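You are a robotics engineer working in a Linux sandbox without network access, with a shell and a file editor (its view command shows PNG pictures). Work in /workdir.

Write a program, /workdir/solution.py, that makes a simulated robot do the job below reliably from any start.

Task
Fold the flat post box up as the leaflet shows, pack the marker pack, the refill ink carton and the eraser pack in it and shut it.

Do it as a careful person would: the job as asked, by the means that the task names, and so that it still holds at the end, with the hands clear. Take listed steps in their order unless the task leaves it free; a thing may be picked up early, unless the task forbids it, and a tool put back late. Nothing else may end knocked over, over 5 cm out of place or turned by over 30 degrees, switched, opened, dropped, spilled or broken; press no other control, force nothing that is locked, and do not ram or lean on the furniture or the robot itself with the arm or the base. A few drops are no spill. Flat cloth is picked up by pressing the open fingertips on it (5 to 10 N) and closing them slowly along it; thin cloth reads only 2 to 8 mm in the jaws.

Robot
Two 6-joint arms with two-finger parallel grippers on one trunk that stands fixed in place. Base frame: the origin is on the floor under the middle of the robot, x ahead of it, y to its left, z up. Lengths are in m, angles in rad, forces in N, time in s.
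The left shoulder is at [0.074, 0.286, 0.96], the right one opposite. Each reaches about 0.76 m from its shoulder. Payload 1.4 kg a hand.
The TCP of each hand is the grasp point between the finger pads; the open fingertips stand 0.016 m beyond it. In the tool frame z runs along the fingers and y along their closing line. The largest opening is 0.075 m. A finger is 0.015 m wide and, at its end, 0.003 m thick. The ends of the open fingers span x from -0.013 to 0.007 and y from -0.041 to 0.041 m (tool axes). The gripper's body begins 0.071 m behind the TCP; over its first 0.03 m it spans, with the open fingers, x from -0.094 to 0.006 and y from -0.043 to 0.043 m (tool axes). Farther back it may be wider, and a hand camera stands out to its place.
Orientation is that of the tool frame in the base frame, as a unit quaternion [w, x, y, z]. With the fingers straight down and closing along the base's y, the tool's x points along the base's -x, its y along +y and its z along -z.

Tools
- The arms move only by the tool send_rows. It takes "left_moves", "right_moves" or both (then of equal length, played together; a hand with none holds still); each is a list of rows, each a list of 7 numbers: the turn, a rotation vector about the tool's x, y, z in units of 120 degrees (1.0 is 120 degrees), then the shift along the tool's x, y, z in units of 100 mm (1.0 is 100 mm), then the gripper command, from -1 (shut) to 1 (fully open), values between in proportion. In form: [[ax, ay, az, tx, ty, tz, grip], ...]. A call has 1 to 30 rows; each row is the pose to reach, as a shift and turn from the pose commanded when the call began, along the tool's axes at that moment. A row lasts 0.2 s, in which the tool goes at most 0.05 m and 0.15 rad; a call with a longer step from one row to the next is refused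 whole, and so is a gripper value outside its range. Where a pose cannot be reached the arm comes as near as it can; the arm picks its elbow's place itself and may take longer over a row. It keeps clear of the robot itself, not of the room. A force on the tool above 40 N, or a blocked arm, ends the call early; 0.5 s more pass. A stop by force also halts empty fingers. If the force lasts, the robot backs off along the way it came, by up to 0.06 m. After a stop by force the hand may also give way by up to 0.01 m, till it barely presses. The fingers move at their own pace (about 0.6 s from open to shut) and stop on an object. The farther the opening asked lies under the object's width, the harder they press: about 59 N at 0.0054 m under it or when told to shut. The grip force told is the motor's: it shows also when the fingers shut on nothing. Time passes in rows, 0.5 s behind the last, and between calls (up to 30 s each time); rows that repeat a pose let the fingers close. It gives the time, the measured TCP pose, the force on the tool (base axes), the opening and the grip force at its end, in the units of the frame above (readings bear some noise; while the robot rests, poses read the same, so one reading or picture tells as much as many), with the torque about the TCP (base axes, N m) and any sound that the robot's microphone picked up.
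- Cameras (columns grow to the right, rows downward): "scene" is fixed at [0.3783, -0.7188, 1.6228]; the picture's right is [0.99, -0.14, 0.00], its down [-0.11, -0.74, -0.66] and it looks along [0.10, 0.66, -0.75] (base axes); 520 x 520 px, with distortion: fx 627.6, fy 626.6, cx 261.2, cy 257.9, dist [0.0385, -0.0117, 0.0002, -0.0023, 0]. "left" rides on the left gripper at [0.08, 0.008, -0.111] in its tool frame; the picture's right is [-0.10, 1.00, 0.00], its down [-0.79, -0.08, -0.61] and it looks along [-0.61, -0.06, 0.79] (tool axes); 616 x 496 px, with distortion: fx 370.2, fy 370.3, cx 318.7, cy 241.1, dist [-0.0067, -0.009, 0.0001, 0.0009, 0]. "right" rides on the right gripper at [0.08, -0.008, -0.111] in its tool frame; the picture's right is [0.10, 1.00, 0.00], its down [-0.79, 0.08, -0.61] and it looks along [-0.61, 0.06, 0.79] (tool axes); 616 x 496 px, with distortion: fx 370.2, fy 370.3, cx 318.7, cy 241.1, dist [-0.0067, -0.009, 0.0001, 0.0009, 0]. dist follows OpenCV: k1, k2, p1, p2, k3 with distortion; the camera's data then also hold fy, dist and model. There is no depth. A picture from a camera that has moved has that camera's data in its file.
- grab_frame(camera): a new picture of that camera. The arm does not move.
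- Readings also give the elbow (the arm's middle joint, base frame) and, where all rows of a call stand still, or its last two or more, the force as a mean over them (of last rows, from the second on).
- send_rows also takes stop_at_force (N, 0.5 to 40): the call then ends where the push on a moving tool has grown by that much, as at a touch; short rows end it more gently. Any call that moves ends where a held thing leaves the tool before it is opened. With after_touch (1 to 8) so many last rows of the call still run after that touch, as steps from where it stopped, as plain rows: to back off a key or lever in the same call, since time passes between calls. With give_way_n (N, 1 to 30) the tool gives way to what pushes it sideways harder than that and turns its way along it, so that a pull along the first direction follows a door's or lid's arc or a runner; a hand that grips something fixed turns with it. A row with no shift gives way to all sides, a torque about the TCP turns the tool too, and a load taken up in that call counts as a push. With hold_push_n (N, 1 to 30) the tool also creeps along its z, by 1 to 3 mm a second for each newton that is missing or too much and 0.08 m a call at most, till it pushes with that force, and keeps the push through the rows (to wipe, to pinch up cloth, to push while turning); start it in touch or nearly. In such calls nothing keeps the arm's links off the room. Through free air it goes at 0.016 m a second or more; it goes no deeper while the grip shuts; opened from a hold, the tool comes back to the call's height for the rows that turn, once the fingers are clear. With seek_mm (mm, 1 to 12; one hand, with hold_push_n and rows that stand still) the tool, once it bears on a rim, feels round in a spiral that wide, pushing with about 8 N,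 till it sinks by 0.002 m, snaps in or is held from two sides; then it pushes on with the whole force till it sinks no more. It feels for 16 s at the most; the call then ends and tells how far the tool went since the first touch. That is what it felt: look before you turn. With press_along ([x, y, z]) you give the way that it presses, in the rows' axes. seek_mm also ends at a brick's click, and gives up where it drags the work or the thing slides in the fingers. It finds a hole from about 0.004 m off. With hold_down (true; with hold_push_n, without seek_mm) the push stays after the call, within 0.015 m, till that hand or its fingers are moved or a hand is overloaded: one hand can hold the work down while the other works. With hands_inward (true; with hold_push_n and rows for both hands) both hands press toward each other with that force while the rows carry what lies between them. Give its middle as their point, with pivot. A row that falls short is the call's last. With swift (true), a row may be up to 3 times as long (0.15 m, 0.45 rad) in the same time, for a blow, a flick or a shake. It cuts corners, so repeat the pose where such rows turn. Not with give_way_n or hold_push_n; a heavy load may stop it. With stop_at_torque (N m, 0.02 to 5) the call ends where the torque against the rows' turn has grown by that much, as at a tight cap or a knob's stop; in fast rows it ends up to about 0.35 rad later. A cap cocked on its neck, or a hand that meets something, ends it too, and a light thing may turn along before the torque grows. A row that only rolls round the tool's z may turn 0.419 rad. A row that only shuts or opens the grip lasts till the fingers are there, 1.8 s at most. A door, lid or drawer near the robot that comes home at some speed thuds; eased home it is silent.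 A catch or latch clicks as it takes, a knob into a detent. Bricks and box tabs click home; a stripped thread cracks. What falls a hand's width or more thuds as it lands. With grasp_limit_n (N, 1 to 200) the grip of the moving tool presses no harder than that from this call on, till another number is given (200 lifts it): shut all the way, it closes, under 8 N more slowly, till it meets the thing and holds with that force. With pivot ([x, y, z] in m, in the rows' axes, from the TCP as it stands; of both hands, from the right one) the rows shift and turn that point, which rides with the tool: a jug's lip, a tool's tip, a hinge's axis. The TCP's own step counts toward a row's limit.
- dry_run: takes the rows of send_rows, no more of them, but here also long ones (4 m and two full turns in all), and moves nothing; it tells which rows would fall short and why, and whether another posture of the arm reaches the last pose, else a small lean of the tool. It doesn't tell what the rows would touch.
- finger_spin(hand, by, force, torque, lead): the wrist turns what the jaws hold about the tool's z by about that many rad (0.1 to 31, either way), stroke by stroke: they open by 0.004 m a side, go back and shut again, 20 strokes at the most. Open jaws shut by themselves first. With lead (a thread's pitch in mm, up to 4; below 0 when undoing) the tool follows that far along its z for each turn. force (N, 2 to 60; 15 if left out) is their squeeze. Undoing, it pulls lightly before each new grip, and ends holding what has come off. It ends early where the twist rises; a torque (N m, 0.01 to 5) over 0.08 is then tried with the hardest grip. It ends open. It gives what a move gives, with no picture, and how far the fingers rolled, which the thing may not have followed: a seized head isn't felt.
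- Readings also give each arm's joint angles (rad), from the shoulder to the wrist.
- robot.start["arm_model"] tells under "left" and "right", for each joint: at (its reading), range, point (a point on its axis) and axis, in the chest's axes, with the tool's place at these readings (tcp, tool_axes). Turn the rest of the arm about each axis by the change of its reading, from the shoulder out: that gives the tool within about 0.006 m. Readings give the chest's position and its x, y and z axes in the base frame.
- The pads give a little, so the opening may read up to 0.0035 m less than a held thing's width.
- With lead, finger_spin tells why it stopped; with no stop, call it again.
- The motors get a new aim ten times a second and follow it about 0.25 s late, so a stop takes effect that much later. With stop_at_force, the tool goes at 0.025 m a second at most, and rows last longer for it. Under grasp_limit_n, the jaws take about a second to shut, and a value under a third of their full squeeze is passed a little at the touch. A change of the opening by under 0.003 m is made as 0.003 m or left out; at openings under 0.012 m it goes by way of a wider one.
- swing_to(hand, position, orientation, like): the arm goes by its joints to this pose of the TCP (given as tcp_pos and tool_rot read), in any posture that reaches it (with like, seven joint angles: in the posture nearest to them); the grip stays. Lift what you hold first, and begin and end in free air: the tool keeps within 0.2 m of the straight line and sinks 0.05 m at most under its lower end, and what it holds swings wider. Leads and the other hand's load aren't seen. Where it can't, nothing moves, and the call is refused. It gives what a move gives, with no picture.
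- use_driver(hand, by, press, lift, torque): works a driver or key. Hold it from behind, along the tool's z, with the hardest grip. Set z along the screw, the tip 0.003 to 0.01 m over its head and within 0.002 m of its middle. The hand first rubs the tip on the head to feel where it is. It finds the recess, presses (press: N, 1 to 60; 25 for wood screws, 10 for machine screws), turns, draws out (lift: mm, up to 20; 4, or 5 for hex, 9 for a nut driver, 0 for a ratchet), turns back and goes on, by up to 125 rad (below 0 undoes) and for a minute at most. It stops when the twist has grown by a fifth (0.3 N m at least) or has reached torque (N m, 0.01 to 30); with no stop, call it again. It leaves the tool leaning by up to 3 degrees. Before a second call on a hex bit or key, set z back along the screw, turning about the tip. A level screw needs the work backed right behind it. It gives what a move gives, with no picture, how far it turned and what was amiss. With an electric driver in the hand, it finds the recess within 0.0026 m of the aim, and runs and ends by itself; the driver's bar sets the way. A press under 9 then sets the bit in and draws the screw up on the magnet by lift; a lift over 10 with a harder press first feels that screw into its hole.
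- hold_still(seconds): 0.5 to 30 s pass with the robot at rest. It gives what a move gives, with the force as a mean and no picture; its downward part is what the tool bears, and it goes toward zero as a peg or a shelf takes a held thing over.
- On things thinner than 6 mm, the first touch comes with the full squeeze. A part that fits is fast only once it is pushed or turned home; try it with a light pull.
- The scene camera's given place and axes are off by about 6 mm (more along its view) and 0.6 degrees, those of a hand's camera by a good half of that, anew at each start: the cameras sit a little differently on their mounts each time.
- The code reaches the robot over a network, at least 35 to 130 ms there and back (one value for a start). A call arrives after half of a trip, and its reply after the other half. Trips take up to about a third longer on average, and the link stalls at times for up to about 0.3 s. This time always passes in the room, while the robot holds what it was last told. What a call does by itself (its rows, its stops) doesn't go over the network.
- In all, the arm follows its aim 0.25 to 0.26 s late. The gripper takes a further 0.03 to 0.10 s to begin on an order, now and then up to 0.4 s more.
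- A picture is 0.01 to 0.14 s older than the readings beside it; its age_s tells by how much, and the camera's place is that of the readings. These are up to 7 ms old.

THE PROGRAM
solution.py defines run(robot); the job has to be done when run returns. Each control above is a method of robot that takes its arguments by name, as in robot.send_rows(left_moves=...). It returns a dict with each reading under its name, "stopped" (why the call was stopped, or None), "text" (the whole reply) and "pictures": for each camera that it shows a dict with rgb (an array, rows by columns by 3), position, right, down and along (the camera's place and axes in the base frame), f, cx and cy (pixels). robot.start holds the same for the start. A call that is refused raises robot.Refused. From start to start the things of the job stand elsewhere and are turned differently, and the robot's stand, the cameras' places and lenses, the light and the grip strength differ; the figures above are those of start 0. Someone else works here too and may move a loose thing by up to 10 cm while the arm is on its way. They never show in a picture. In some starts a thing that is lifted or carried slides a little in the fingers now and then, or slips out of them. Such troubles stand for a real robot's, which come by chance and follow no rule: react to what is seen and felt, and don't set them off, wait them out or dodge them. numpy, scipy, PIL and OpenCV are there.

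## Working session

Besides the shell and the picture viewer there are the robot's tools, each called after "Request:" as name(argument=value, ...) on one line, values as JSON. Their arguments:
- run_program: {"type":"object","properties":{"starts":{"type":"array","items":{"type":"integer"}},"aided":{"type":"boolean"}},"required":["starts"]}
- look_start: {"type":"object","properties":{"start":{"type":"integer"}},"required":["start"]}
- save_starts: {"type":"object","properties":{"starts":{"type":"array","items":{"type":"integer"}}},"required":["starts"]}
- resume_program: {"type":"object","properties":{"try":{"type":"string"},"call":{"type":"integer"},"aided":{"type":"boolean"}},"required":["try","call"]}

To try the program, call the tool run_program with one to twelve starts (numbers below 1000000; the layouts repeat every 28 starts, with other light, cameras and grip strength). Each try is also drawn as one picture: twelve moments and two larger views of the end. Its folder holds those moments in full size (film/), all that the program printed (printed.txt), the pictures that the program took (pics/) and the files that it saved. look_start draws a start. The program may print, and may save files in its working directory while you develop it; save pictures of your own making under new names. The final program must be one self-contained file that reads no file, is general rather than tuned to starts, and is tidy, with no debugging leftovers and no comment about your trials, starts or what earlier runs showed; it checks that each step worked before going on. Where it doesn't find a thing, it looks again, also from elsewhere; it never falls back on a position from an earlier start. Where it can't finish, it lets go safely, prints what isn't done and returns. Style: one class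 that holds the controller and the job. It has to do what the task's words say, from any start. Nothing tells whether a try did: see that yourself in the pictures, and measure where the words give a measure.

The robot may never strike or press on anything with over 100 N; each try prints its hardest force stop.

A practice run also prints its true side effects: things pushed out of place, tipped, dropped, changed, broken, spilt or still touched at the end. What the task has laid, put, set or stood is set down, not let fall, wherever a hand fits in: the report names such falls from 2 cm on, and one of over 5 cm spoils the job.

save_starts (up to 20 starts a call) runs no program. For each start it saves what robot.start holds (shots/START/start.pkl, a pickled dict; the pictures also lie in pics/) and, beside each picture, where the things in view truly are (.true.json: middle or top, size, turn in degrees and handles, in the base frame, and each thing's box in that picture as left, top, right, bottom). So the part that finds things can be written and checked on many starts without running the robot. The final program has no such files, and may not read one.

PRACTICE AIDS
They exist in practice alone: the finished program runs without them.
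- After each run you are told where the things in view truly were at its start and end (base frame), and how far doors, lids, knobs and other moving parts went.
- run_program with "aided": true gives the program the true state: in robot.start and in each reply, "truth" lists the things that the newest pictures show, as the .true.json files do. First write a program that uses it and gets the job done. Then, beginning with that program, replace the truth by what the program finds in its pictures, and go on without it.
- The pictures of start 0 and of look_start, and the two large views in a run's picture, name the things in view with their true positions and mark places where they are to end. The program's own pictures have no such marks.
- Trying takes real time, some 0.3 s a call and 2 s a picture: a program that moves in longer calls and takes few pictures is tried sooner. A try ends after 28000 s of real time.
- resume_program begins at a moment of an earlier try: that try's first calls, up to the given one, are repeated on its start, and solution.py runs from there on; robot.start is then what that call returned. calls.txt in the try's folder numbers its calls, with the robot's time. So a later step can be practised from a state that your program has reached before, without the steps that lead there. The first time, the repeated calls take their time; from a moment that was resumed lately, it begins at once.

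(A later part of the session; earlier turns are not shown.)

```bash
cd /workdir; cat src/c_vision.py
```

```text
    # ------------------------------------------------------------ seeing the box

    def grab(self, camera):
        picture = dict(self.robot.grab_frame(camera=camera)["pictures"][camera], camera=camera)
        if camera in SIDE:
            picture["joints"] = solve(camera, told_pose(picture) @ inv(self.mount[camera]))[0]
            picture["opening"] = self.opening(camera)
            if picture["opening"] > 25 and len(self.mount_shifts[camera]) < 7 and not len(self.load):
                self.mount_shifts[camera].append(self.measure_mount(picture))
                self.mount_error[camera] = np.median(self.mount_shifts[camera], 0)
        return dict(picture, shown=self.unhidden(picture, self.camera_pose(picture)))

    def camera_pose(self, picture, errors=None):
        camera = picture["camera"]
        errors = self.state[ERRORS[camera]] if errors is None else errors
        if camera not in SIDE:
            return told_pose(picture) @ pose(rot(errors[3:]), errors[:3])
        return (self.true_pose(camera, picture["joints"], errors) @ pose(p=self.mount_error[camera])
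                @ self.mount[camera])

    def measure_mount(self, picture):
        """How far a hand's camera sits off its told place, from the outline of the fingers."""
        points, along = [], []
        for s in (-1, 1):
            for a, b, count in zip(FINGER, FINGER[1:], (10, 5, 2, 10, 8)):
                points += list((np.linspace(a, b, count + 2)[1:-1] + V * picture["opening"] / 2) * [1, s, 1])
                along += [unit(b - a) * [s, 1, s]] * count
        points, mount, shift = np.array(points), self.mount[picture["camera"]], np.zeros(3)
        red = cv2.GaussianBlur(picture["rgb"][..., 0].astype("f4"), (0, 0), 0.7)
        for reach in (24, 16, 10, 6, 4, 3, 2):
            pixels, normals = edge_normals(picture, mount, points - shift, np.array(along))
            offsets = np.arange(-reach - 1, reach + 1.01, 0.25)
            profile = sample(red, pixels[:, None] + offsets[:, None] * normals[:, None])
            found = pixels + normals * offsets[4:-4][(profile[:, 8:] - profile[:, :-8]).argmax(1), None]
            shift = least_squares(lambda d: dot(project(picture, mount, points - d) - found, normals),
                                  shift, loss="soft_l1", f_scale=reach / 6).x
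        return shift

    def unhidden(self, picture, camera):
        """Mask of the pixels that the arms don't cover."""
        mask = np.ones(picture["rgb"].shape[:2], "u1")
        for hand in SIDE:
            if hand == picture["camera"]:
                mount = pose(p=self.mount_error[hand]) @ self.mount[hand]
                finger = np.vstack([(-60, 0, -60), FINGER, (TOE, 25, -56), (-40, 25, -60)]) + V * picture["opening"] / 2
                body = [(-1, -62, -61), (-1, 62, -61), (-1, 62, -120), (-1, -62, -120)]
                for outline in (finger, finger * [1, -1, 1], body, *self.load):
                    cv2.fillPoly(mask, [project(picture, mount, outline).astype("i4")], 0)
                continue
            balls = arm_balls(hand, self.box @ self.tool(hand), self.opening(hand))[1]
            balls = np.vstack([balls, np.linspace(balls[-3], 2 * balls[-1] - balls[-3], 7)])  # down the upper arm
            for ball, pixel in zip(balls, project(picture, camera, balls[:, :3])):
                if np.abs(pixel).max() < 1500:
                    radius = 1.1 * ball[3] * picture["f"] / max(apply(inv(camera), ball[:3])[2], 20)
                    cv2.circle(mask, (int(pixel[0]), int(pixel[1])), int(radius), 0, -1)
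        return cv2.erode(mask, np.ones((7, 7), "u1"))

    def features(self, picture, camera):
        """Per pixel: brightness, two tints, likeness to the card, and whether it is unhidden."""
        r, g, b = cv2.split(cv2.GaussianBlur(picture["rgb"].astype("f4"), (0, 0), 0.7))
        mask = picture["shown"].astype("f4")
        layers = np.dstack([g, (g - r) / (g + r + 30), (b - g) / (b + g + 30), mask])
        poses = self.box @ panel_poses(self.state[FOLDS])[EDGES[:, 0].astype(int)]
        faces = np.einsum("nij,nj->ni", poses[:, :3], np.c_[EDGES[:, 1:3] - 20 * EDGES[:, 3:5], np.ones((len(EDGES), 2))])
        seen = sample(layers, project(picture, camera, faces)[None])[0]
        seen = seen[(seen[:, 3] > 0.99) & (seen[:, 0] > 25) & (seen[:, 0] < 245)]
        if len(seen) < 20:
            return None
        card = np.median(seen[seen[:, 1] >= np.percentile(seen[:, 1], 30)], 0)
        layers = (layers[..., :3] - card[:3]) / [card[0], 0.17, 0.33]
        like = np.exp(-0.5 * (layers[..., 1] / 0.2) ** 2 - 0.5 * (layers[..., 2] / 0.25) ** 2)
        like *= np.clip((layers[..., 0] + 0.7) / 0.2, 0, 1)
        return np.dstack([layers, like, mask]).astype("f4")

    def rough_fit(self, picture, camera, features):
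        """Searches the place of the box, then hinge after hinge, as far as they are in doubt."""
        shrink = 2 if picture["camera"] in SIDE else 1
        small = cv2.resize(features, None, fx=1 / shrink, fy=1 / shrink, interpolation=cv2.INTER_AREA)
        grid = np.dstack(np.meshgrid(np.arange(small.shape[1]), np.arange(small.shape[0])))
        votes = []
        for angle in np.arange(16) * np.pi / 8:
            normal = np.array([np.cos(angle), np.sin(angle)])
            strength = edge_strength(sample(small, grid - normal), sample(small, grid + normal))
            strength = np.minimum(strength / 0.25, 1) ** 2 * sample(small[..., 3], grid - 2 * normal)
            strength = np.mean([sample(strength.astype("f4"), grid + k * normal[::-1] * [1, -1])
                                for k in (-4, -2, 0, 2, 4)], 0)
            votes.append(cv2.blur(cv2.dilate(strength, np.ones((3, 3), "u1")), (3, 3)) - 0.25 * small[..., 4])
        votes = np.pad(votes, ((0, 0), (1, 1), (1, 1)))

        def score(points, along, outward):
            pixels = project(picture, camera, points)
            normals = (project(picture, camera, points + along) - pixels)[..., ::-1] * [1, -1]
            normals *= np.sign(dot(project(picture, camera, points + outward) - pixels, normals))[..., None]
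            way = np.round(np.arctan2(normals[..., 1], normals[..., 0]) * 8 / np.pi).astype(int) % 16
            cell = np.clip((pixels + 0.5) // shrink + 1, 0, np.array(votes.shape[:0:-1]) - 1).astype(int)
            return votes[way, cell[..., 1], cell[..., 0]].sum(-1)

        def known_cuts():
            *edges, panel = visible_cuts(on_table(*guess[PLACE]) @ panel_poses(guess[FOLDS]), camera[:3, 3])
            return [values[~CARRIED[panel][:, unsure].any(1)] for values in edges]

        guess, spread = self.state[:FOLDS.stop].copy(), np.sqrt(np.diag(self.doubt))
        unsure = spread[FOLDS] > 4
        if spread[:2].max() > 3:
            points, along, outward = known_cuts()
            steps = np.arange(-2.5 * spread[0], 2.5 * spread[0] + 1, max(2.5, spread[0] / 8))
            shifts = np.array([(x, y, 0) for x in steps for y in steps])
            best, start = -np.inf, guess[PLACE].copy()
            for turn in np.arange(-2.5 * spread[2], 2.5 * spread[2] + 0.5, max(1.3, spread[2] / 6)):
                T = about(self.box[:3, 3], UP, turn)
                total = 2 * score(apply(T, points[::2]) + shifts[:, None], along[::2] @ T[:3, :3].T, outward[::2] @ T[:3, :3].T)
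                total -= dot(shifts, shifts) / spread[0] ** 2 + (turn / spread[2]) ** 2
                if total.max() > best:
                    best, guess[PLACE] = total.max(), start + shifts[total.argmax()] + UP * turn
        for k in np.flatnonzero(unsure):
            i, unsure[k] = FOLDS.start + k, False
            angles = self.state[i] + np.arange(-3 * spread[i], 3 * spread[i] + 1, 1.5 if CARRIED[:, k].sum() > 3 else 2.5)
            totals = []
            for guess[i] in angles:
                totals.append(score(*known_cuts()) - 0.3 * ((guess[i] - self.state[i]) / spread[i]) ** 2)
            guess[i] = angles[np.argmax(totals)]
        return guess

    def fit(self, picture):
        """Updates the state from the cut edges in a picture. Returns how well each point on them matches."""
        start, errors = self.camera_pose(picture), ERRORS[picture["camera"]]
        features = self.features(picture, start)
        if features is None:
            return np.zeros(1)
        # The fit works on the box's state and a small motion of the camera.
        link = np.vstack([np.eye(FOLDS.stop, len(self.state)), np.zeros((6, len(self.state)))])
        for i, nudge in enumerate(np.eye(errors.stop - errors.start) * 0.1):
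            change = inv(start) @ self.camera_pose(picture, self.state[errors] + nudge)
            link[-6:, errors.start + i] = np.r_[change[:3, 3], turn_of(change)] / 0.1
        noise = np.r_[[1e-4] * FOLDS.stop, np.array([0.5] * 3 + [0.02] * 3) * (1 if "joints" in picture else 0.02)]
        prior = link @ self.doubt @ link.T + np.diag(noise)
        stiffness = np.linalg.inv(prior)
        delta = np.r_[self.rough_fit(picture, start, features) - self.state[:FOLDS.stop], np.zeros(6)]
        for width in (20, 12, 7, 4, 2.5, 1.5, 1, 1)[0 if np.trace(prior[-3:, -3:]) > 4 else 3:]:
            now, camera = self.state[:FOLDS.stop] + delta[:-6], start @ pose(rot(delta[-3:]), delta[-6:-3])
            poses = on_table(*now[PLACE]) @ panel_poses(now[FOLDS])
            edges = visible_cuts(poses, camera[:3, 3])
            shown = sample(features[..., 4], project(picture, camera, edges[0])[None])[0] > 0.99
            if shown.sum() < 30:
                return np.zeros(1)
            points, along, outward, panel = (values[shown] for values in edges)
            pixels, normals = edge_normals(picture, camera, points, along)
            normals *= np.sign(dot(project(picture, camera, points + outward) - pixels, normals))[:, None]
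            offsets = np.arange(-2 * width - 5, 2 * width + 5.01, 0.5)
            profile = np.mean([sample(features, project(picture, camera, points + k * along)[:, None]
                                      + offsets[:, None] * normals[:, None]) for k in (-1.5, 0, 1.5)], 0)
            strength = edge_strength(profile[:, 3:-7], profile[:, 7:-3])
            peaks = (strength[:, 1:-1] >= strength[:, :-2]) & (strength[:, 1:-1] > strength[:, 2:])
            peaks = peaks * np.minimum(strength[:, 1:-1] / 0.15, 1) ** 2 * profile[:, :-12, 3]
            slope = np.stack([dot(project(picture, camera, points + 0.1 * e) - pixels, normals) / 0.1
                              for e in np.eye(3)], 1)
            pivots = [(poses[0, :3, 3], UP)]
            pivots += [(apply(T, PANELS[h][1]), T[:3, :3] @ PANELS[h][2]) for h, T in zip(HINGES, poses[1:])]
            pivots += [(camera[:3, 3], -axis) for axis in camera[:3, :3].T]
            turns = np.radians([dot(slope, np.cross(axis, points - origin)) for origin, axis in pivots]).T
            J = np.c_[slope[:, :2], turns[:, 0], turns[:, 1:-3] * CARRIED[panel], -slope @ camera[:3, :3], turns[:, -3:]]
            variance = width ** 2 + 0.3 * dot(slope, slope)
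            change = np.zeros_like(delta)
            for _ in range(4):
                weights = peaks * np.exp(-0.5 * (offsets[6:-6] - (J @ change)[:, None]) ** 2 / variance[:, None])
                misses = weights @ offsets[6:-6] / (weights.sum(1) + 1e-9)
                match = weights.sum(1) / (weights.sum(1) + 0.15)
                share = np.bincount(panel, match, len(NAMES)) / (np.bincount(panel, None, len(NAMES)) + 2)
                pull = J.T * (match * (share[panel] > 0.3) / variance / 4)
                change = np.linalg.solve(pull @ J + stiffness, pull @ misses - stiffness @ delta)
            delta += change
        if match.mean() < MATCH:
            return np.zeros(1)
        gain = self.doubt @ link.T @ stiffness
        self.state += gain @ delta
        self.doubt -= gain @ (prior - np.linalg.inv(pull @ J + stiffness)) @ gain.T
        self.doubt = (self.doubt + self.doubt.T) / 2
        return match

    def look(self, camera, *guesses, earlier=()):
        """Fits the box to a new picture, from whichever guess at its hinges suits that and the earlier ones
        best, and searches farther round if none suits well. Returns the share of the edges found, or 0."""
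        self.picture = self.grab(camera)
        pictures, before = [self.picture, *earlier], (self.state, self.doubt)

        def attempt(guess, order, moved=False):
            self.state, self.doubt = map(np.copy, before)
            self.expect_folds(13, **guess)
            if moved:
                self.expect_place(42)
            matches = {i: self.fit(pictures[i]) for i in order}
            score = sum((match - MATCH).sum() for match in matches.values())
            score = (0.6 * score - 8 if moved else score) - 1.5 * (guess in guesses[1:])
            return score, matches[0].mean(), guess, self.state, self.doubt

        best = max(starmap(attempt, product(guesses or [{}], permutations(range(len(pictures))))), key=itemgetter(0))
        if best[1] < 0.6:
            best = max(best, attempt(best[2], [0], True), key=itemgetter(0))
        _, match, _, self.state, self.doubt = best
        self.match = match
        return match

    def peer(self, hand, point):
        """Brings a hand's camera over a point on the table."""
        out = from_base(hand, point)
        T = pose(stance(bearing(out)), (*point[:2] - out + unit(out) * np.clip(np.hypot(*out) - 70, 240, 430), 0))
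        self.park(OTHER[hand])
        self.travel(hand, (self.raised(hand, T, TABLE + 190), [OPEN]), np.eye(4))

    def refind(self, *guesses):
        """Looks for the box with the arms out of the way, and then from above."""
        self.hands_off()
        for hand in SIDE:
            self.park(hand)
        self.expect_place()
        guesses = guesses or ({}, *self.guesses)
        seen = [self.picture] if self.look("scene", *guesses) else []
        for i, hand in enumerate(sorted(SIDE, key=lambda hand: -SIDE[hand] * self.box[1, 3])):
            self.peer(hand, self.box[:3, 3])
            if any(guesses):
                self.expect_place()
            if self.look(hand, *guesses, earlier=seen[i:] * any(guesses)):
                return
        if not seen:
            raise RuntimeError("lost sight of the box")

    def inspect(self, hand, panel, *guesses):
        """Looks at what a step has made of a panel's hinges; from elsewhere too if that stays in doubt."""
        hinges, self.guesses = CARRIED[NAMES.index(panel)], list(filter(None, guesses))
        self.expect_place()
        for camera in (hand, "scene"):
            if self.look(camera, *guesses) > 0.55 and hinges @ self.doubt[FOLDS, FOLDS] @ hinges < 36:
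                return
        self.refind(*guesses)

    # ------------------------------------------------------------ seeing the table and the goods

    def top_view(self, pictures, height=0):
        """Colours of the map's cells, each from the scene picture in which the arms are farthest from
        it or else from a hand's, and whether they are seen at all."""
        views, rooms = [], []
        for picture in pictures:
            pixels = project(picture, self.camera_pose(picture), MAP + height * UP)
            views.append(sample(cv2.GaussianBlur(picture["rgb"].astype("f4"), (0, 0), 1.0), pixels))
            room = sample(np.pad(distance_transform_edt(picture["shown"])[4:-4, 4:-4], 4).astype("f4"), pixels)
            rooms.append(np.minimum(room, 9.5) if picture["camera"] in SIDE else room)
        return np.choose(np.argmax(rooms, 0)[..., None], views), np.max(rooms, 0) > 9

    def card_seen(self, picture):
        """Where the map shows card (1) or something else (-1). Card is warm in colour like the table, but less red."""
        view, seen = self.top_view([picture])
        r, g, b = cv2.split(view)
        warm, green = seen & (r > 1.08 * b + 4), (g - r) / (g + r + 10)
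        if warm.sum() < 500:
            return np.zeros(MAP_SIZE)
        return 2 * warm * np.clip((green - np.percentile(green[warm], 30)) / 0.06, 0, 1) - seen

    def find_blank(self, pictures):
        """Lays the blank either way round on its patch of colour, and fits it to the edges in the last
        three pictures. Returns whether it fits."""
        evidence, outlines = sum(map(self.card_seen, pictures)), [panel[3] for panel in PANELS.values()]
        first, before = best_place(evidence, outlines, range(-180, 180, 4)), (self.state, self.doubt)
        for place in (first, best_place(evidence, outlines, first[2] + np.arange(160, 201, 4))):
            self.state, self.doubt = map(np.copy, before)
            self.expect_place(14, place)
            if sum((self.fit(picture) - MATCH).sum() for picture in pictures[-3:]) > 150:
                return True
        self.state, self.doubt = before
        return False

    def map_table(self, scenes, pictures):
        """Finds the table's front edge and the tray; whatever else is not bare wood may be tall."""
        (view, _), (_, seen) = self.top_view(pictures), self.top_view(scenes)
        blank = stamp([panel[3] for panel in PANELS.values()], self.state[PLACE]) > 0
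        card = np.median(view[blank & seen], 0)
        warm = wooden(view, card)
        edge = MAP[..., 0] - MAP[np.argmax((warm & seen).sum(1) > 0.6 * seen.sum(1) + 10), 0, 0]
        view, shown = self.top_view(pictures, TRAY[2])
        wood = wooden(view, card)
        felt = ~wood & (edge > 0) & (view[..., 1] > 1.15 * view[..., 0]) & (view[..., 1] < card[1])
        goods = sum(painted(view, name) for name in GOODS)
        first = best_place(shown * (felt + 2 * goods - 0.5 * wood), [rectangle(*FELT)], range(0, 180, 6))
        near = np.linalg.norm(MAP[..., :2] - first[:2], axis=-1) < 200
        self.tray = best_place(shown * near * (felt * (goods == 0) - 1.0 * wood), [rectangle(*FELT)], first[2] + np.arange(-9, 10, 1.5))
        tray = distance_from(stamp([rectangle(*TRAY)], self.tray) > 0)
        other = binary_fill_holes(seen & ~warm & ~blank & (edge > 40) & (tray > 40))
        tall = distance_from(binary_opening(other, iterations=4))
        self.ground = np.dstack([edge, np.min([tray, tall, MAP[..., 0] - PLATFORM[:, 0].sum()], 0), tall])

    def survey(self):
        """Looks at the table with the arms in several postures, and finds the blank and the free room."""
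        scenes = []
        for swings in ((-0.85, -0.3, 0.3), (0.5, -0.55), (-1.1, 0.0)):
            for swing in swings:
                for hand in SIDE:
                    self.travel(hand, (forward(hand, np.r_[swing, PARKED[1:]])[0], [OPEN]), np.eye(4))
                scenes.append(self.grab("scene"))
            pictures = scenes + [self.grab(hand) for hand in SIDE]
            if self.find_blank(pictures):
                return self.map_table(scenes, pictures)
        raise RuntimeError("could not find the flat box")

    def lying(self, places):
        """Frames under goods that lie at these places: on the tray, or else on the card or the table."""
        T = on_table(*np.transpose(places))
        on_tray = (np.abs(apply(inv(on_table(*self.tray)), T[..., :3, 3])) < np.array(TRAY) / 2 + 15).all(-1)
        T[..., 2, 3] += TRAY[2] if on_tray.mean() > 0.5 else CARD
        return T

    def spot(self, name, picture):
        """Fits one of the goods to the pixels that look like it. Returns whether it was seen."""
        camera, evidence = self.camera_pose(picture), likeness(picture, name)
        edge, _, tall = self.room(MAP)
        paint = sample((evidence > 0.9).astype("f4"), project(picture, camera, MAP + 18 * UP))
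        heat = cv2.GaussianBlur(paint * (edge > 0) * (tall > 0), (0, 0), 5)
        if heat.max() < 0.07:
            return False
        place = np.r_[MAP[np.unravel_index(heat.argmax(), MAP_SIZE)][:2], 0]
        for reach, turn, count in ((GOODS[name][0] / 4, 90, 19), (12, 15, 7), (6, 7, 7), (3, 3, 7), (1.5, 1.5, 7)):
            steps = np.linspace(-reach, reach, 7)
            places = place + np.array(list(product(steps, steps, np.linspace(-turn, turn, count))))
            corners = np.einsum("nij,kj->nki", self.lying(places)[:, :3], np.c_[CORNERS * GOODS[name], np.ones(8)])
            total, _ = coverage(evidence, project(picture, camera, corners))
            place = places[total.argmax()]
        visible, area = coverage(picture["shown"], project(picture, camera, corners[[total.argmax()]]))
        if total.max() < 0.24 * max(visible[0], area[0] / 2):
            return False
        self.goods[name] = place
        return True

    def seek(self, name):
        """Looks for one of the goods over the tray, round the box and all over the table."""
        for point in (self.goods.get(name, self.tray), self.box[:3, 3], self.tray):
            for hand in sorted(SIDE, key=lambda hand: -SIDE[hand] * point[1]):
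                self.peer(hand, point)
                if self.spot(name, self.grab(hand)) or self.spot(name, self.grab("scene")):
                    return
        raise RuntimeError("could not find the " + name)

    def off_grasp(self, name, hand, grasp):
        """How far one of the goods sits off its planned pose between the jaws, along the tool's axes."""
        picture, camera = self.grab(hand), pose(p=self.mount_error[hand]) @ self.mount[hand]
        shifts = np.array(list(product(range(-24, 25, 2), [0], range(-14, 7, 2)))) @ grasp[:3, :3].T
        corners = apply(grasp, CORNERS * GOODS[name]) + shifts[:, None]
        total, area = coverage(likeness(picture, name), project(picture, camera, corners))
        return shifts[total.argmax()] * (total.max() > 0.3 * area[total.argmax()])
```

```bash
cd /workdir; cat src/a_paths.py
```

```text
# ---------------------------------------------------------------- strokes of the hands
# Each function gives named lists of waypoints in the box frame for tool axes R.

# One way to do a step; holds are the ways in which the other hand may keep the blank still meanwhile,
# and sequels those in which it may finish the step while the first hand stays where its strokes end.
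Way = namedtuple("Way", "name hand strokes keys cost holds sequels")
# A hold that is only a makeshift counts as having little room.
Hold = namedtuple("Hold", "point R force opening shut room", defaults=(0, 0, 50))
HOVER = 55.0
LAST = {"front": "inner", "back": "flap"}  # the panels that end these two chains
PRISE = 9.0  # the push that lifts a flat edge
DWELL = 15  # rows for which a crease is kept bent, so that it springs back less
COUNTER = 0.3  # share of a push that the holding hand leans against
PACE = {"rock": 5, "prise": 5, "enter": 4, "hold": 9, "bend": 8, "roll": 8, "stand": 8, "press": 4, "release": 16}  # mm a row
AJAR = 85, 55, 57  # back wall, lid and flap when the tucking begins
# What the same hinges may show after a try at shutting, some with a spread of their own.
DOWN = ((88, 3), (96, 6), (84, 3)), ((87, 3), (76, 8), (80, 8))
SPRUNG = ((50, 3), (54, 4), 20), *(((49, 2), (lid, 4), (55, 6)) for lid in (42, 30, 18)), (20, 40, (55, 6))
GRIP_HEIGHT, GRIP_FORCE = 6.0, 14.0  # of the fingertips on the goods
SLOTS = dict(zip(GOODS, (((14, 0), (25, 0)), ((-21, 39), (-23, 39)), ((-22, -44), (-23, -36)))))  # on the way down, at rest
PRESSING = [stance(heading, pitch, lean) for heading in range(0, 360, 30)
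            for pitch, lean in ((0, 0), (30, 0), (0, 30), (0, -30), (25, 30), (25, -30), (40, 0))]


def press_holds(points, force, room=50):
    return [Hold((*point[:2], CARD), R, force, room=room) for point in points for R in PRESSING]


def grip_holds(points, force, heading=0):
    """Grips on a wall with the fingers clear of the back ears."""
    holds = [Hold(point, stance(heading + flip, pitch), force, 36) for point in points for flip in (0, 180) for pitch in (-12, 0, 20, 40)]
    outline = np.linspace(FINGER[[1, 2]], FINGER[[0, 4]], 8).reshape(-1, 3) - TIP * UP
    return [hold for hold in holds if all(u < 50 or z > 51 for u, _, z in outline @ hold.R.T + hold.point)]


FRONT_GRIPS = grip_holds([(-58, v, 28) for v in (-55, 0, 55)], 8, 90)
SIDE_GRIPS = grip_holds([(u, 92 * s, 25) for u in (-15, 15) for s in SIDE.values()], 18)
RIM_PRESSES = [Hold((-55.5, v, 53), rot(V, -42) @ stance(heading, pitch), 15, 8, 8)  # clear of the closing lid
               for v in (-40, 0, 40) for heading in (90, -90) for pitch in (0, 15, 30)]
BASE_PRESSES = [hold for hold in press_holds([(20, v) for v in (-30, 0, 30)], 21)  # clear of the upright lid
                if ((BODY_BALLS[:, :3] - TIP * UP) @ hold.R[0] + BODY_BALLS[:, 3]).max() < 50]


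def clear_of_roll(hold):
    """Whether a holding hand stays out of the sweep of the front wall's inner half."""
    balls = np.vstack([FINGER_BALLS, BODY_BALLS])
    u, v, z = ((balls[:, :3] - TIP * UP) @ hold.R.T + hold.point).T
    return (np.maximum(np.abs(v) - 89, np.hypot(u + 58, z - 50) - 48) > balls[:, 3]).all()


# A side that is held upright stops the front wall; one that leans out lets it pass.
ROLL_GRIPS = list(filter(clear_of_roll, grip_holds([(u, 92 * s, 25) for u in (15, 23) for s in SIDE.values()], 16)))


def key_poses(strokes):
    """A few of the poses that the strokes pass through, with the forces and the openings there."""
    path = sum(strokes.values(), [])
    keys = [shifted(path[0], UP * HOVER)]
    for T, effort in path:
        if all(np.abs(T - key)[:3].max(0) @ [40, 40, 40, 1] + 3 * np.abs(effort - other)[1:4].max() > 22 for key, other in keys):
            keys.append((T, effort))
    poses, efforts = map(np.array, zip(*keys))
    return poses, efforts[:, 1:4], efforts[:, 0]


def hinge_line(name, along):
    """A point on the hinge of a flat panel, the hinge's axis, the way out and how far the edge is."""
    _, point, axis, _ = PANELS[name]
    out, outline = np.cross(UP, axis), PANELS[LAST.get(name, name)][3]
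    return point + along * np.abs(axis), axis, out, dot(outline - point[:2], out[:2]).max()


def holding(hold):
    """Takes a standing wall between the fingers, or sets their tips on the card, and presses down."""
    def at(height, opening, force=0):
        return aim(hold.R, hold.point + height * UP, opening, -UP * force, lead=lowest(hold.R))

    wide, shut = hold.opening, hold.shut
    return {"hold": [at(3, wide), at(3, shut)] + [at(0, shut)] * (3 if wide > shut else 1) + [at(0, shut, hold.force)],
            "release": [at(0, shut), at(2, wide), at(4, wide), at(6, wide), shifted(at(6, wide), -60 * hold.R[:, 2])]}


def swinging(which, end, R):
    """Sweeps an ear between the fingers, pinches it and turns it round its corner, nearly up to its side."""
    away, inward = (-U if end == "front" else U), -SIDE[which] * V

    def turned(angle, opening, height=31, far=46, aside=0):
        Q = rot(np.cross(away, inward), angle)
        return aim(Q @ R, 58.3 * away - 91.5 * inward + Q @ (away * far - inward * aside) + height * UP, opening, lead=lowest(R))

    return {"grip": [turned(26, OPEN, far=11, aside=6), turned(26, 44, far=32), turned(26, 16), turned(26, 0), turned(26, 0)],
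            "swing": [turned(angle, 0) for angle in np.linspace(26, 163, 12)] + [turned(163, 0)] * (DWELL if end == "back" else 1),
            "release": [turned(angle, 0) for angle in np.linspace(163, 90, 5)]
            + [turned(90, 24), turned(90, 24), turned(90, 24, 75)]}


def folded(name, **angles):
    """Pose of a panel when the hinges have these angles."""
    return panel_poses([angles.get(hinge, 0) for hinge in HINGES])[NAMES.index(name)]


def with_finger(R, side, point, opening, force=(0, 0, 0)):
    """A waypoint with the tip of the finger that lies toward that side at the point."""
    across = R[:, 1] * np.sign(R[:, 1] @ side)
    return aim(R, point - across * opening / 2, opening, force, np.asarray(point), lowest(R))


def prising(name, along, R):
    """A finger's heel slides along the table against the edge of a flat panel. As the finger rocks
    onto its toe it takes the edge up; then it swivels under it and rises till the crease gives."""
    hinge, axis, out, length = hinge_line(name, along)

    def at(inside, height, push, down, pitch=0, swivel=8, lean=11):
        Q = rot(UP, swivel * np.sign(np.cross(R[:, 0], out)[2])) @ rot(axis, -lean) @ R @ rot(V, -pitch)
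        heel = hinge * [1, 1, 0] + out * (length - inside) + UP * (height + max(0, (HEEL - TOE) * Q[2, 0]))
        return aim(Q, heel - 22 * Q[:, 1] * np.sign(Q[:, 1] @ out), 44, -push * out - down * UP, heel, HEEL)

    rises = [at(3 + 0.7 * height ** 2 / length, height, np.interp(height, (15, 35, 100), (20, 13, 6)),
                np.interp(height, (0, 15), (6, -130 / length)), 26, -10, 24) for height in length * np.array([0, 0.15, 0.4, 0.7])]
    return {"push": [at(-7, 5, 0, 0), at(-7, 0, 0, 3), at(0, 0, 9, 4), at(0, 0, 20, 7)],
            "rock": [at(0, 0, 20, 7), at(0, 0, 20, 6.5, 26)], "prise": rises}


def bending(name, along, R, now):
    """A finger's pad lifts the edge of a side, gets behind it and bends it so far over that it
    springs back to upright."""
    hinge, axis, out, length = hinge_line(name, along)

    def at(angle, force=(0, 0, 0), drop=0.0, outside=0.0):
        point = hinge + rot(axis, angle) @ (out * length - UP * CARD / 2) - drop * rot(axis, max(angle, 80)) @ out
        return with_finger(rot(axis, -np.interp(angle, (20, 90), (22, 0))) @ R, out, point + out * outside,
                           np.interp(angle, (30, 90), (44, 34)), force)

    def behind(angle, force=5.0):
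        way = rot(axis, angle) @ (UP - out * np.interp(angle, (30, 90), (1.2, 0.15)))
        return at(angle, way * force, np.interp(angle, (95, 130), (15, 12)))

    return {"enter": [at(now, drop=-5, outside=14), at(now, drop=15, outside=14), at(now, drop=15)],
            "bend": [behind(angle) for angle in (32, 50, 70, 90, 110, 128, 145, 158) if angle > now + 4],
            "dwell": [behind(158)] * DWELL,
            "release": [behind(133, 2.5), behind(108, 1), at(78, drop=10, outside=4), shifted(at(78, outside=4), 40 * UP)]}


def rolling(along, R, tilt, front, now):
    """The back of one finger pushes the upper half of the front wall over, then straight down, as a wall
    that is pushed in swings the ears into its way. The other finger backs the wall, the sooner the more
    the hand is tilted, and the jaws squeeze both halves together."""
    def behind(front, over, opening, force=0, ahead=0, tilt=tilt):
        point = apply(chained("inner", front, 0.6 * over, 0.4 * over), (-144 if force else -140, along, 0))
        return with_finger(rot(V, -tilt) @ R, U, point + ahead * U, opening, rot(V, min(front + 0.85 * over, 180)) @ UP * force)

    def backing(u, z, opening, force):
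        return with_finger(rot(V, -33) @ R, -U, (u, along, z), opening, force * U)

    if now > 75:
        bend = [backing(-112, 26, OPEN, 0), backing(-85, 30, OPEN, 2), backing(-63, 37, OPEN, 7), backing(-63, 37, 38, 7)]
        roll = [behind(90, 118, 37, 9)]
    else:
        bend = [behind(front, now, 14, 0, -50, 0), behind(front, now, 14, 0, -8, 0), behind(70, now + 8, 30, tilt=0)]
        bend += [behind(90, over, 60, 7, ahead, tilt * min(over / 68, 1)) for over, ahead in ((20, 5), (45, 3), (68, -1), (90, -3))
                 if now + 10 <= over <= max(now + 35, 68)]
        roll = [behind(90, 95, 64 - tilt, 9, -2), behind(90, 118, 48 - tilt / 2, 9)]
    return {"bend": bend, "roll": roll + [behind(90, 135, 31, 9, tilt=tilt / 2)],
            "squeeze": [aim(R, np.array([u, along, 16]), opening, -force * UP, lead=lowest(R))
                        for u, opening, force in ((-50, 28, 7), (-54, 18, 5), (-58, 0, 2), (-58, 0, 2), (-58, 0, 2))]}


def pinched(name, along, R, first, second, angle, force=(0, 0, 0), opening=0):
    """A waypoint with the last panel of a chain between the fingers."""
    hinge, _, out, _ = hinge_line(name, along)
    T = chained(name, first, second, angle)
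    tilt = Rotation.align_vectors([T[:3, 2]], [-out])[0].as_matrix()
    return aim(tilt @ R, apply(T, hinge + 24 * out), opening, force, lead=lowest(R))


def pinching(name, along, R, first, second, now):
    """Brings one finger under the last panel of a chain, and pinches it."""
    hinge, _, out, length = hinge_line(name, along)
    slope = now + (first + second) * ("wing" not in name)
    angle = now - slope + np.interp(slope, (0, 70, 125), (42, 70, 125))
    shut = [pinched(name, along, R, first, second, angle, opening=opening) for opening in (14, 0, 0)]

    def under(far):
        u, v, z = apply(chained(name, first, second, now), hinge + far * out - 13 * UP)
        return with_finger(shut[0][0][:3, :3], out, (u, v, max(z, 0)), 44, -3 * UP * (z < 0))

    return [under(length + 20), under(length - 6)] + shut


def withdrawing(rest):
    return [rest] + [shifted(rest, -far * rest[0][:3, 2], 36) for far in (0, 4, 60)]


def erecting(along, R, *now):
    """Pulls the front wall upright by its inner half."""
    def held(front, over, force=0):
        return pinched("inner", along, R, front, over / 2, over / 2, rot(V, front) @ (UP - 0.6 * U) * force)

    return {"grip": pinching("inner", along, R, *now), "bend": [held(25, 30, 5), held(60, 15, 5), held(88, 6, 6)],
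            "release": withdrawing(held(50, 25))}


def lifting(along, R, *now):
    """Pulls the lid up taut by its flap, which bends the crease of the back wall, then turns the flap in.
    A lid that stands up already is laid back straight away."""
    def held(back, lid, flap, pull=0, press=0):
        return pinched("flap", along, R, back, lid, flap, rot(-V, back + lid) @ U * pull - press * UP)

    if sum(now[:2]) > 75:
        path, rest = [held(35, 30, 50), held(20, 20, 70, press=2), held(8, 8, 96, press=3)], held(20, 20, 58)
    else:
        path = [held(18, 30, 0, 2), held(22, 50, 0, 5), held(58, 17, 0, 8), held(58, 17, 0, 8), held(40, 20, 0), held(10, 12, 60, press=3)]
        rest = held(5, 7, 60)
    return {"grip": pinching("flap", along, R, *now), "turn": path + [held(0, 0, 112, press=5)] * 2, "release": withdrawing(rest)}


def pulling(name, along, R, back, lid, now):
    """Pinches a wing of the raised lid and turns it up while it lays the lid down. Then
    one fingertip stands on the lid, and the other closes on the panel and presses it nearly flat."""
    hinge, axis, out, _ = hinge_line(name, along)

    def standing(angle, force, height=0, lever=32):
        span, rise = 58 - lever * np.cos(np.radians(183 - angle)), 32 * np.sin(np.radians(183 - angle)) - 2.2
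        return with_finger(rot(axis, np.degrees(np.arctan2(rise, span))) @ R, -out, hinge - 58 * out + UP * (CARD / 2 + height),
                           np.hypot(span, rise), -force * UP - 3.5 * out * (height < 10))

    return {"grip": pinching(name, along, R, back, lid, now),
            "pull": [pinched(name, along, R, back * share, lid * share, max(angle, now), -force * UP)
                     for share, angle, force in ((0.7, 65, 3), (0.35, 85, 5), (0, 112, 5))],
            "bend": [standing(75, 1, 7)],
            "stand": [standing(75, 5), standing(75, 20)],
            "press": [standing(angle, 20) for angle in (100, 120, 135, 150, 170)] + [standing(178, 20, lever=40)] * 3,
            "release": [standing(140, 14), standing(80, 4), standing(80, 0, 65)]}


def shutting(along, R, back, lid):
    """The shut fingers lift the lid by its front corner, then push low on it, so that the back wall
    stands up before the lid comes down. Later one stands on the table and the other is a fence for the box."""
    def at(back, lid, far, force=0.0, drag=0.3, shift=(0, 0, 0)):
        Q, (u, v, z) = rot(V, 36) @ R, apply(folded("lid", back=back, lid=lid), (109.6 + far, along, 0)) + shift
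        return aim(Q, np.array([u, v, max(z, 2)]), 0, rot(-V, back + lid) @ (UP + U * drag) * force, lead=lowest(Q))

    def behind(u, z, opening=OPEN, force=0, tilt=18):
        return with_finger(rot(V, tilt) @ R, U, (u, along, z), opening, -force * (UP + 0.2 * U))

    if back + lid < 65:
        strokes = {"enter": [at(back, lid, 113, shift=(40, 0, 10)), at(back, lid, 113, shift=(26, 0, -16)),
                             at(back, lid, 113, 1, -0.5, (-4, 0, -16))],
                   "raise": [at(max(back, 35), max(lid, 25), 85, 2), at(65, max(lid, 22), 38, 3)]}
    else:
        strokes = {"enter": [at(back, lid, 30, shift=(45, 0, 20)), at(back, lid, 22, shift=(14, 0, 0))],
                   "raise": [at(80, lid, 22, 4)]}
    return {**strokes, "bend": [at(90, max(lid, 28), 36, 6), at(90, max(lid, 45), 38, 7)],
            "slide": [at(90, max(lid, 50), 46, 5), at(86, max(lid, 59), 60, 3, -0.3)],
            "leave": [behind(55, 100, 0, tilt=36), behind(166, 48)],
            "fence": [behind(166, 12), behind(138, 7), behind(138, 0), behind(138, 0, force=18)]}


def tucking(along, R):
    """The front fingertip turns the flap in till it lies against its pad, and takes it down behind the
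    front wall, while the rear one keeps the lid from rising. The pad leaves outward, as it would pull
    the flap up again, and the rear finger takes the lid down and presses it home."""
    def front(point, tilt, inward=0.0, down=0.0, opening=55):
        return with_finger(rot(V, -tilt) @ R, -U, point + along * V, opening, np.array([inward, 0, -down]))

    def rear(z, down=0.0):
        return with_finger(R, U, (-28, along, z), 66, -down * UP)

    return {"touch": [front(flap_spot(*AJAR) + 16 * UP, 18), front(flap_spot(*AJAR) + (1, 0, -4), 18, 0.5, 1.5)],
            "catch": [front(flap_spot(85, 61, 66), 18, 0.5, 3)],
            "bend": [front((-56, 0, 86), 9, 3, 4), front((-47, 0, 81), 1, 5, 5), front((-39, 0, 77), -1, 5.5, 5),
                     front((-41, 0, 66), 6, 5.5, 5), front((-44, 0, 51), 15, 5, 6)],
            "hop": [front((-48, 0, 56), 7, 2, 5, 58), front((-62, 0, 59), -1, 0, 5, 70), front((-74, 0, 58), -4, 0, 6, 74),
                    front((-80, 0, 66), 0, opening=74), rear(72)],
            "press": [rear(50, 5), rear(50, 9)], "release": [rear(z) for z in (52, 58, 120)]}


def pressing(along, R):
    """The fingertips lie across the top of the doubled front wall and press on it, harder and harder."""
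    def at(height, force=0):
        return aim(R, np.array([-56.5, along, 52 + height]), 5, force * (0.15 * U - UP), lead=lowest(R))

    return {"land": [at(12), at(0, 4)], "press": [at(0, force) for force in (12, 16, 21)]}


def chained(name, first, second, angle):
    """Pose of a panel that hangs on two others, for the angles of the three hinges."""
    parent = PANELS[name][0]
    return folded(name, **{PANELS[parent][0]: first, parent: second, name: angle})


def way_of(name, hand, strokes, cost=0.0, holds=(), sequels=()):
    return Way(name, hand, strokes, key_poses(strokes), cost, holds, sequels)


def picking(name, R, play):
    """Takes one of the goods across its width, in its own frame."""
    def at(z, opening):
        return aim(R, (GRIP_HEIGHT + z + abs(R[2, 1]) * wide / 2.5) * UP, opening)

    wide, pitch = GOODS[name][1] + play, -np.degrees(R[2, 0])
    lookout = np.array([np.sign(R[0, 0]) * (25 + 2.4 * pitch), -90 * R[1, 2], 80])
    return {"view": [aim(R @ rot(V, min(pitch, 28)), lookout, OPEN)],
            "reach": [at(66, OPEN), at(52, wide), at(0, wide)], "grip": [at(0, 0)] * 3 + [at(25, 0)],
            "lift": [at(55, 0), shifted(at(95, 0), R[:, 2] * (-100, -100, 0))]}


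def drawing(name, distance):
    """Draws one of the goods nearer with the fingertips on its top; the frame's x points away from the arm."""
    def at(x, z, force=0):
        return aim(R, np.array([x, 0, GOODS[name][2] + z]), 8, -force * (UP + 0.4 * U), lead=TOE)

    R = stance(0, np.interp(distance, (640, 700), (40, 53)))
    return [at(-8, 45), at(-8, 0), at(-8, 0, 8), at(-65, 0, 8), at(-65, 0), at(-65, 60)]


def placing(name, R):
    """Lowers one of the goods clear of the walls, shifts it to its place and sets it down."""
    def at(place, z, opening=0, force=0):
        return aim(R, np.array([*place, CARD + GRIP_HEIGHT + z]), opening, -force * UP)

    (entry, rest), loose = SLOTS[name], GOODS[name][1] + 7
    return {"lower": [at(entry, 55), at(entry, 13), at(rest, 11), at(rest, 0, 0, 2)],
            "release": [at(rest, 0, loose)] * 3 + [at(rest, 22, loose), at(entry, 60, loose), at((0, 0), 95, OPEN)]}


def firmness(hand, points):
    """A stretched arm presses less firmly; this counts like room."""
    return np.interp(np.linalg.norm(from_base(hand, points), axis=-1), (590, 625, 640, 740), (50, 16, 8, 0))


def thrust(hand, points, forces):
    """An arm can't push hard straight away from its shoulder and keep its fingertips down; this counts like room."""
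    outward = dot(np.asarray(forces)[..., :2], unit(from_base(hand, points)))
    return np.interp(outward, (11, 15, 17, 20), (50, 16, 8, 4))


def flap_spot(back, lid, flap):
    """The place on the flap's outside by which it is tucked in."""
    return apply(chained("flap", back, lid, flap), (251, 0, 0))


def lid_guess(back, lid, flap):
    return {"back": back, "lid": lid, "flap": flap, **dict.fromkeys(WINGS, (92, 3))}
```

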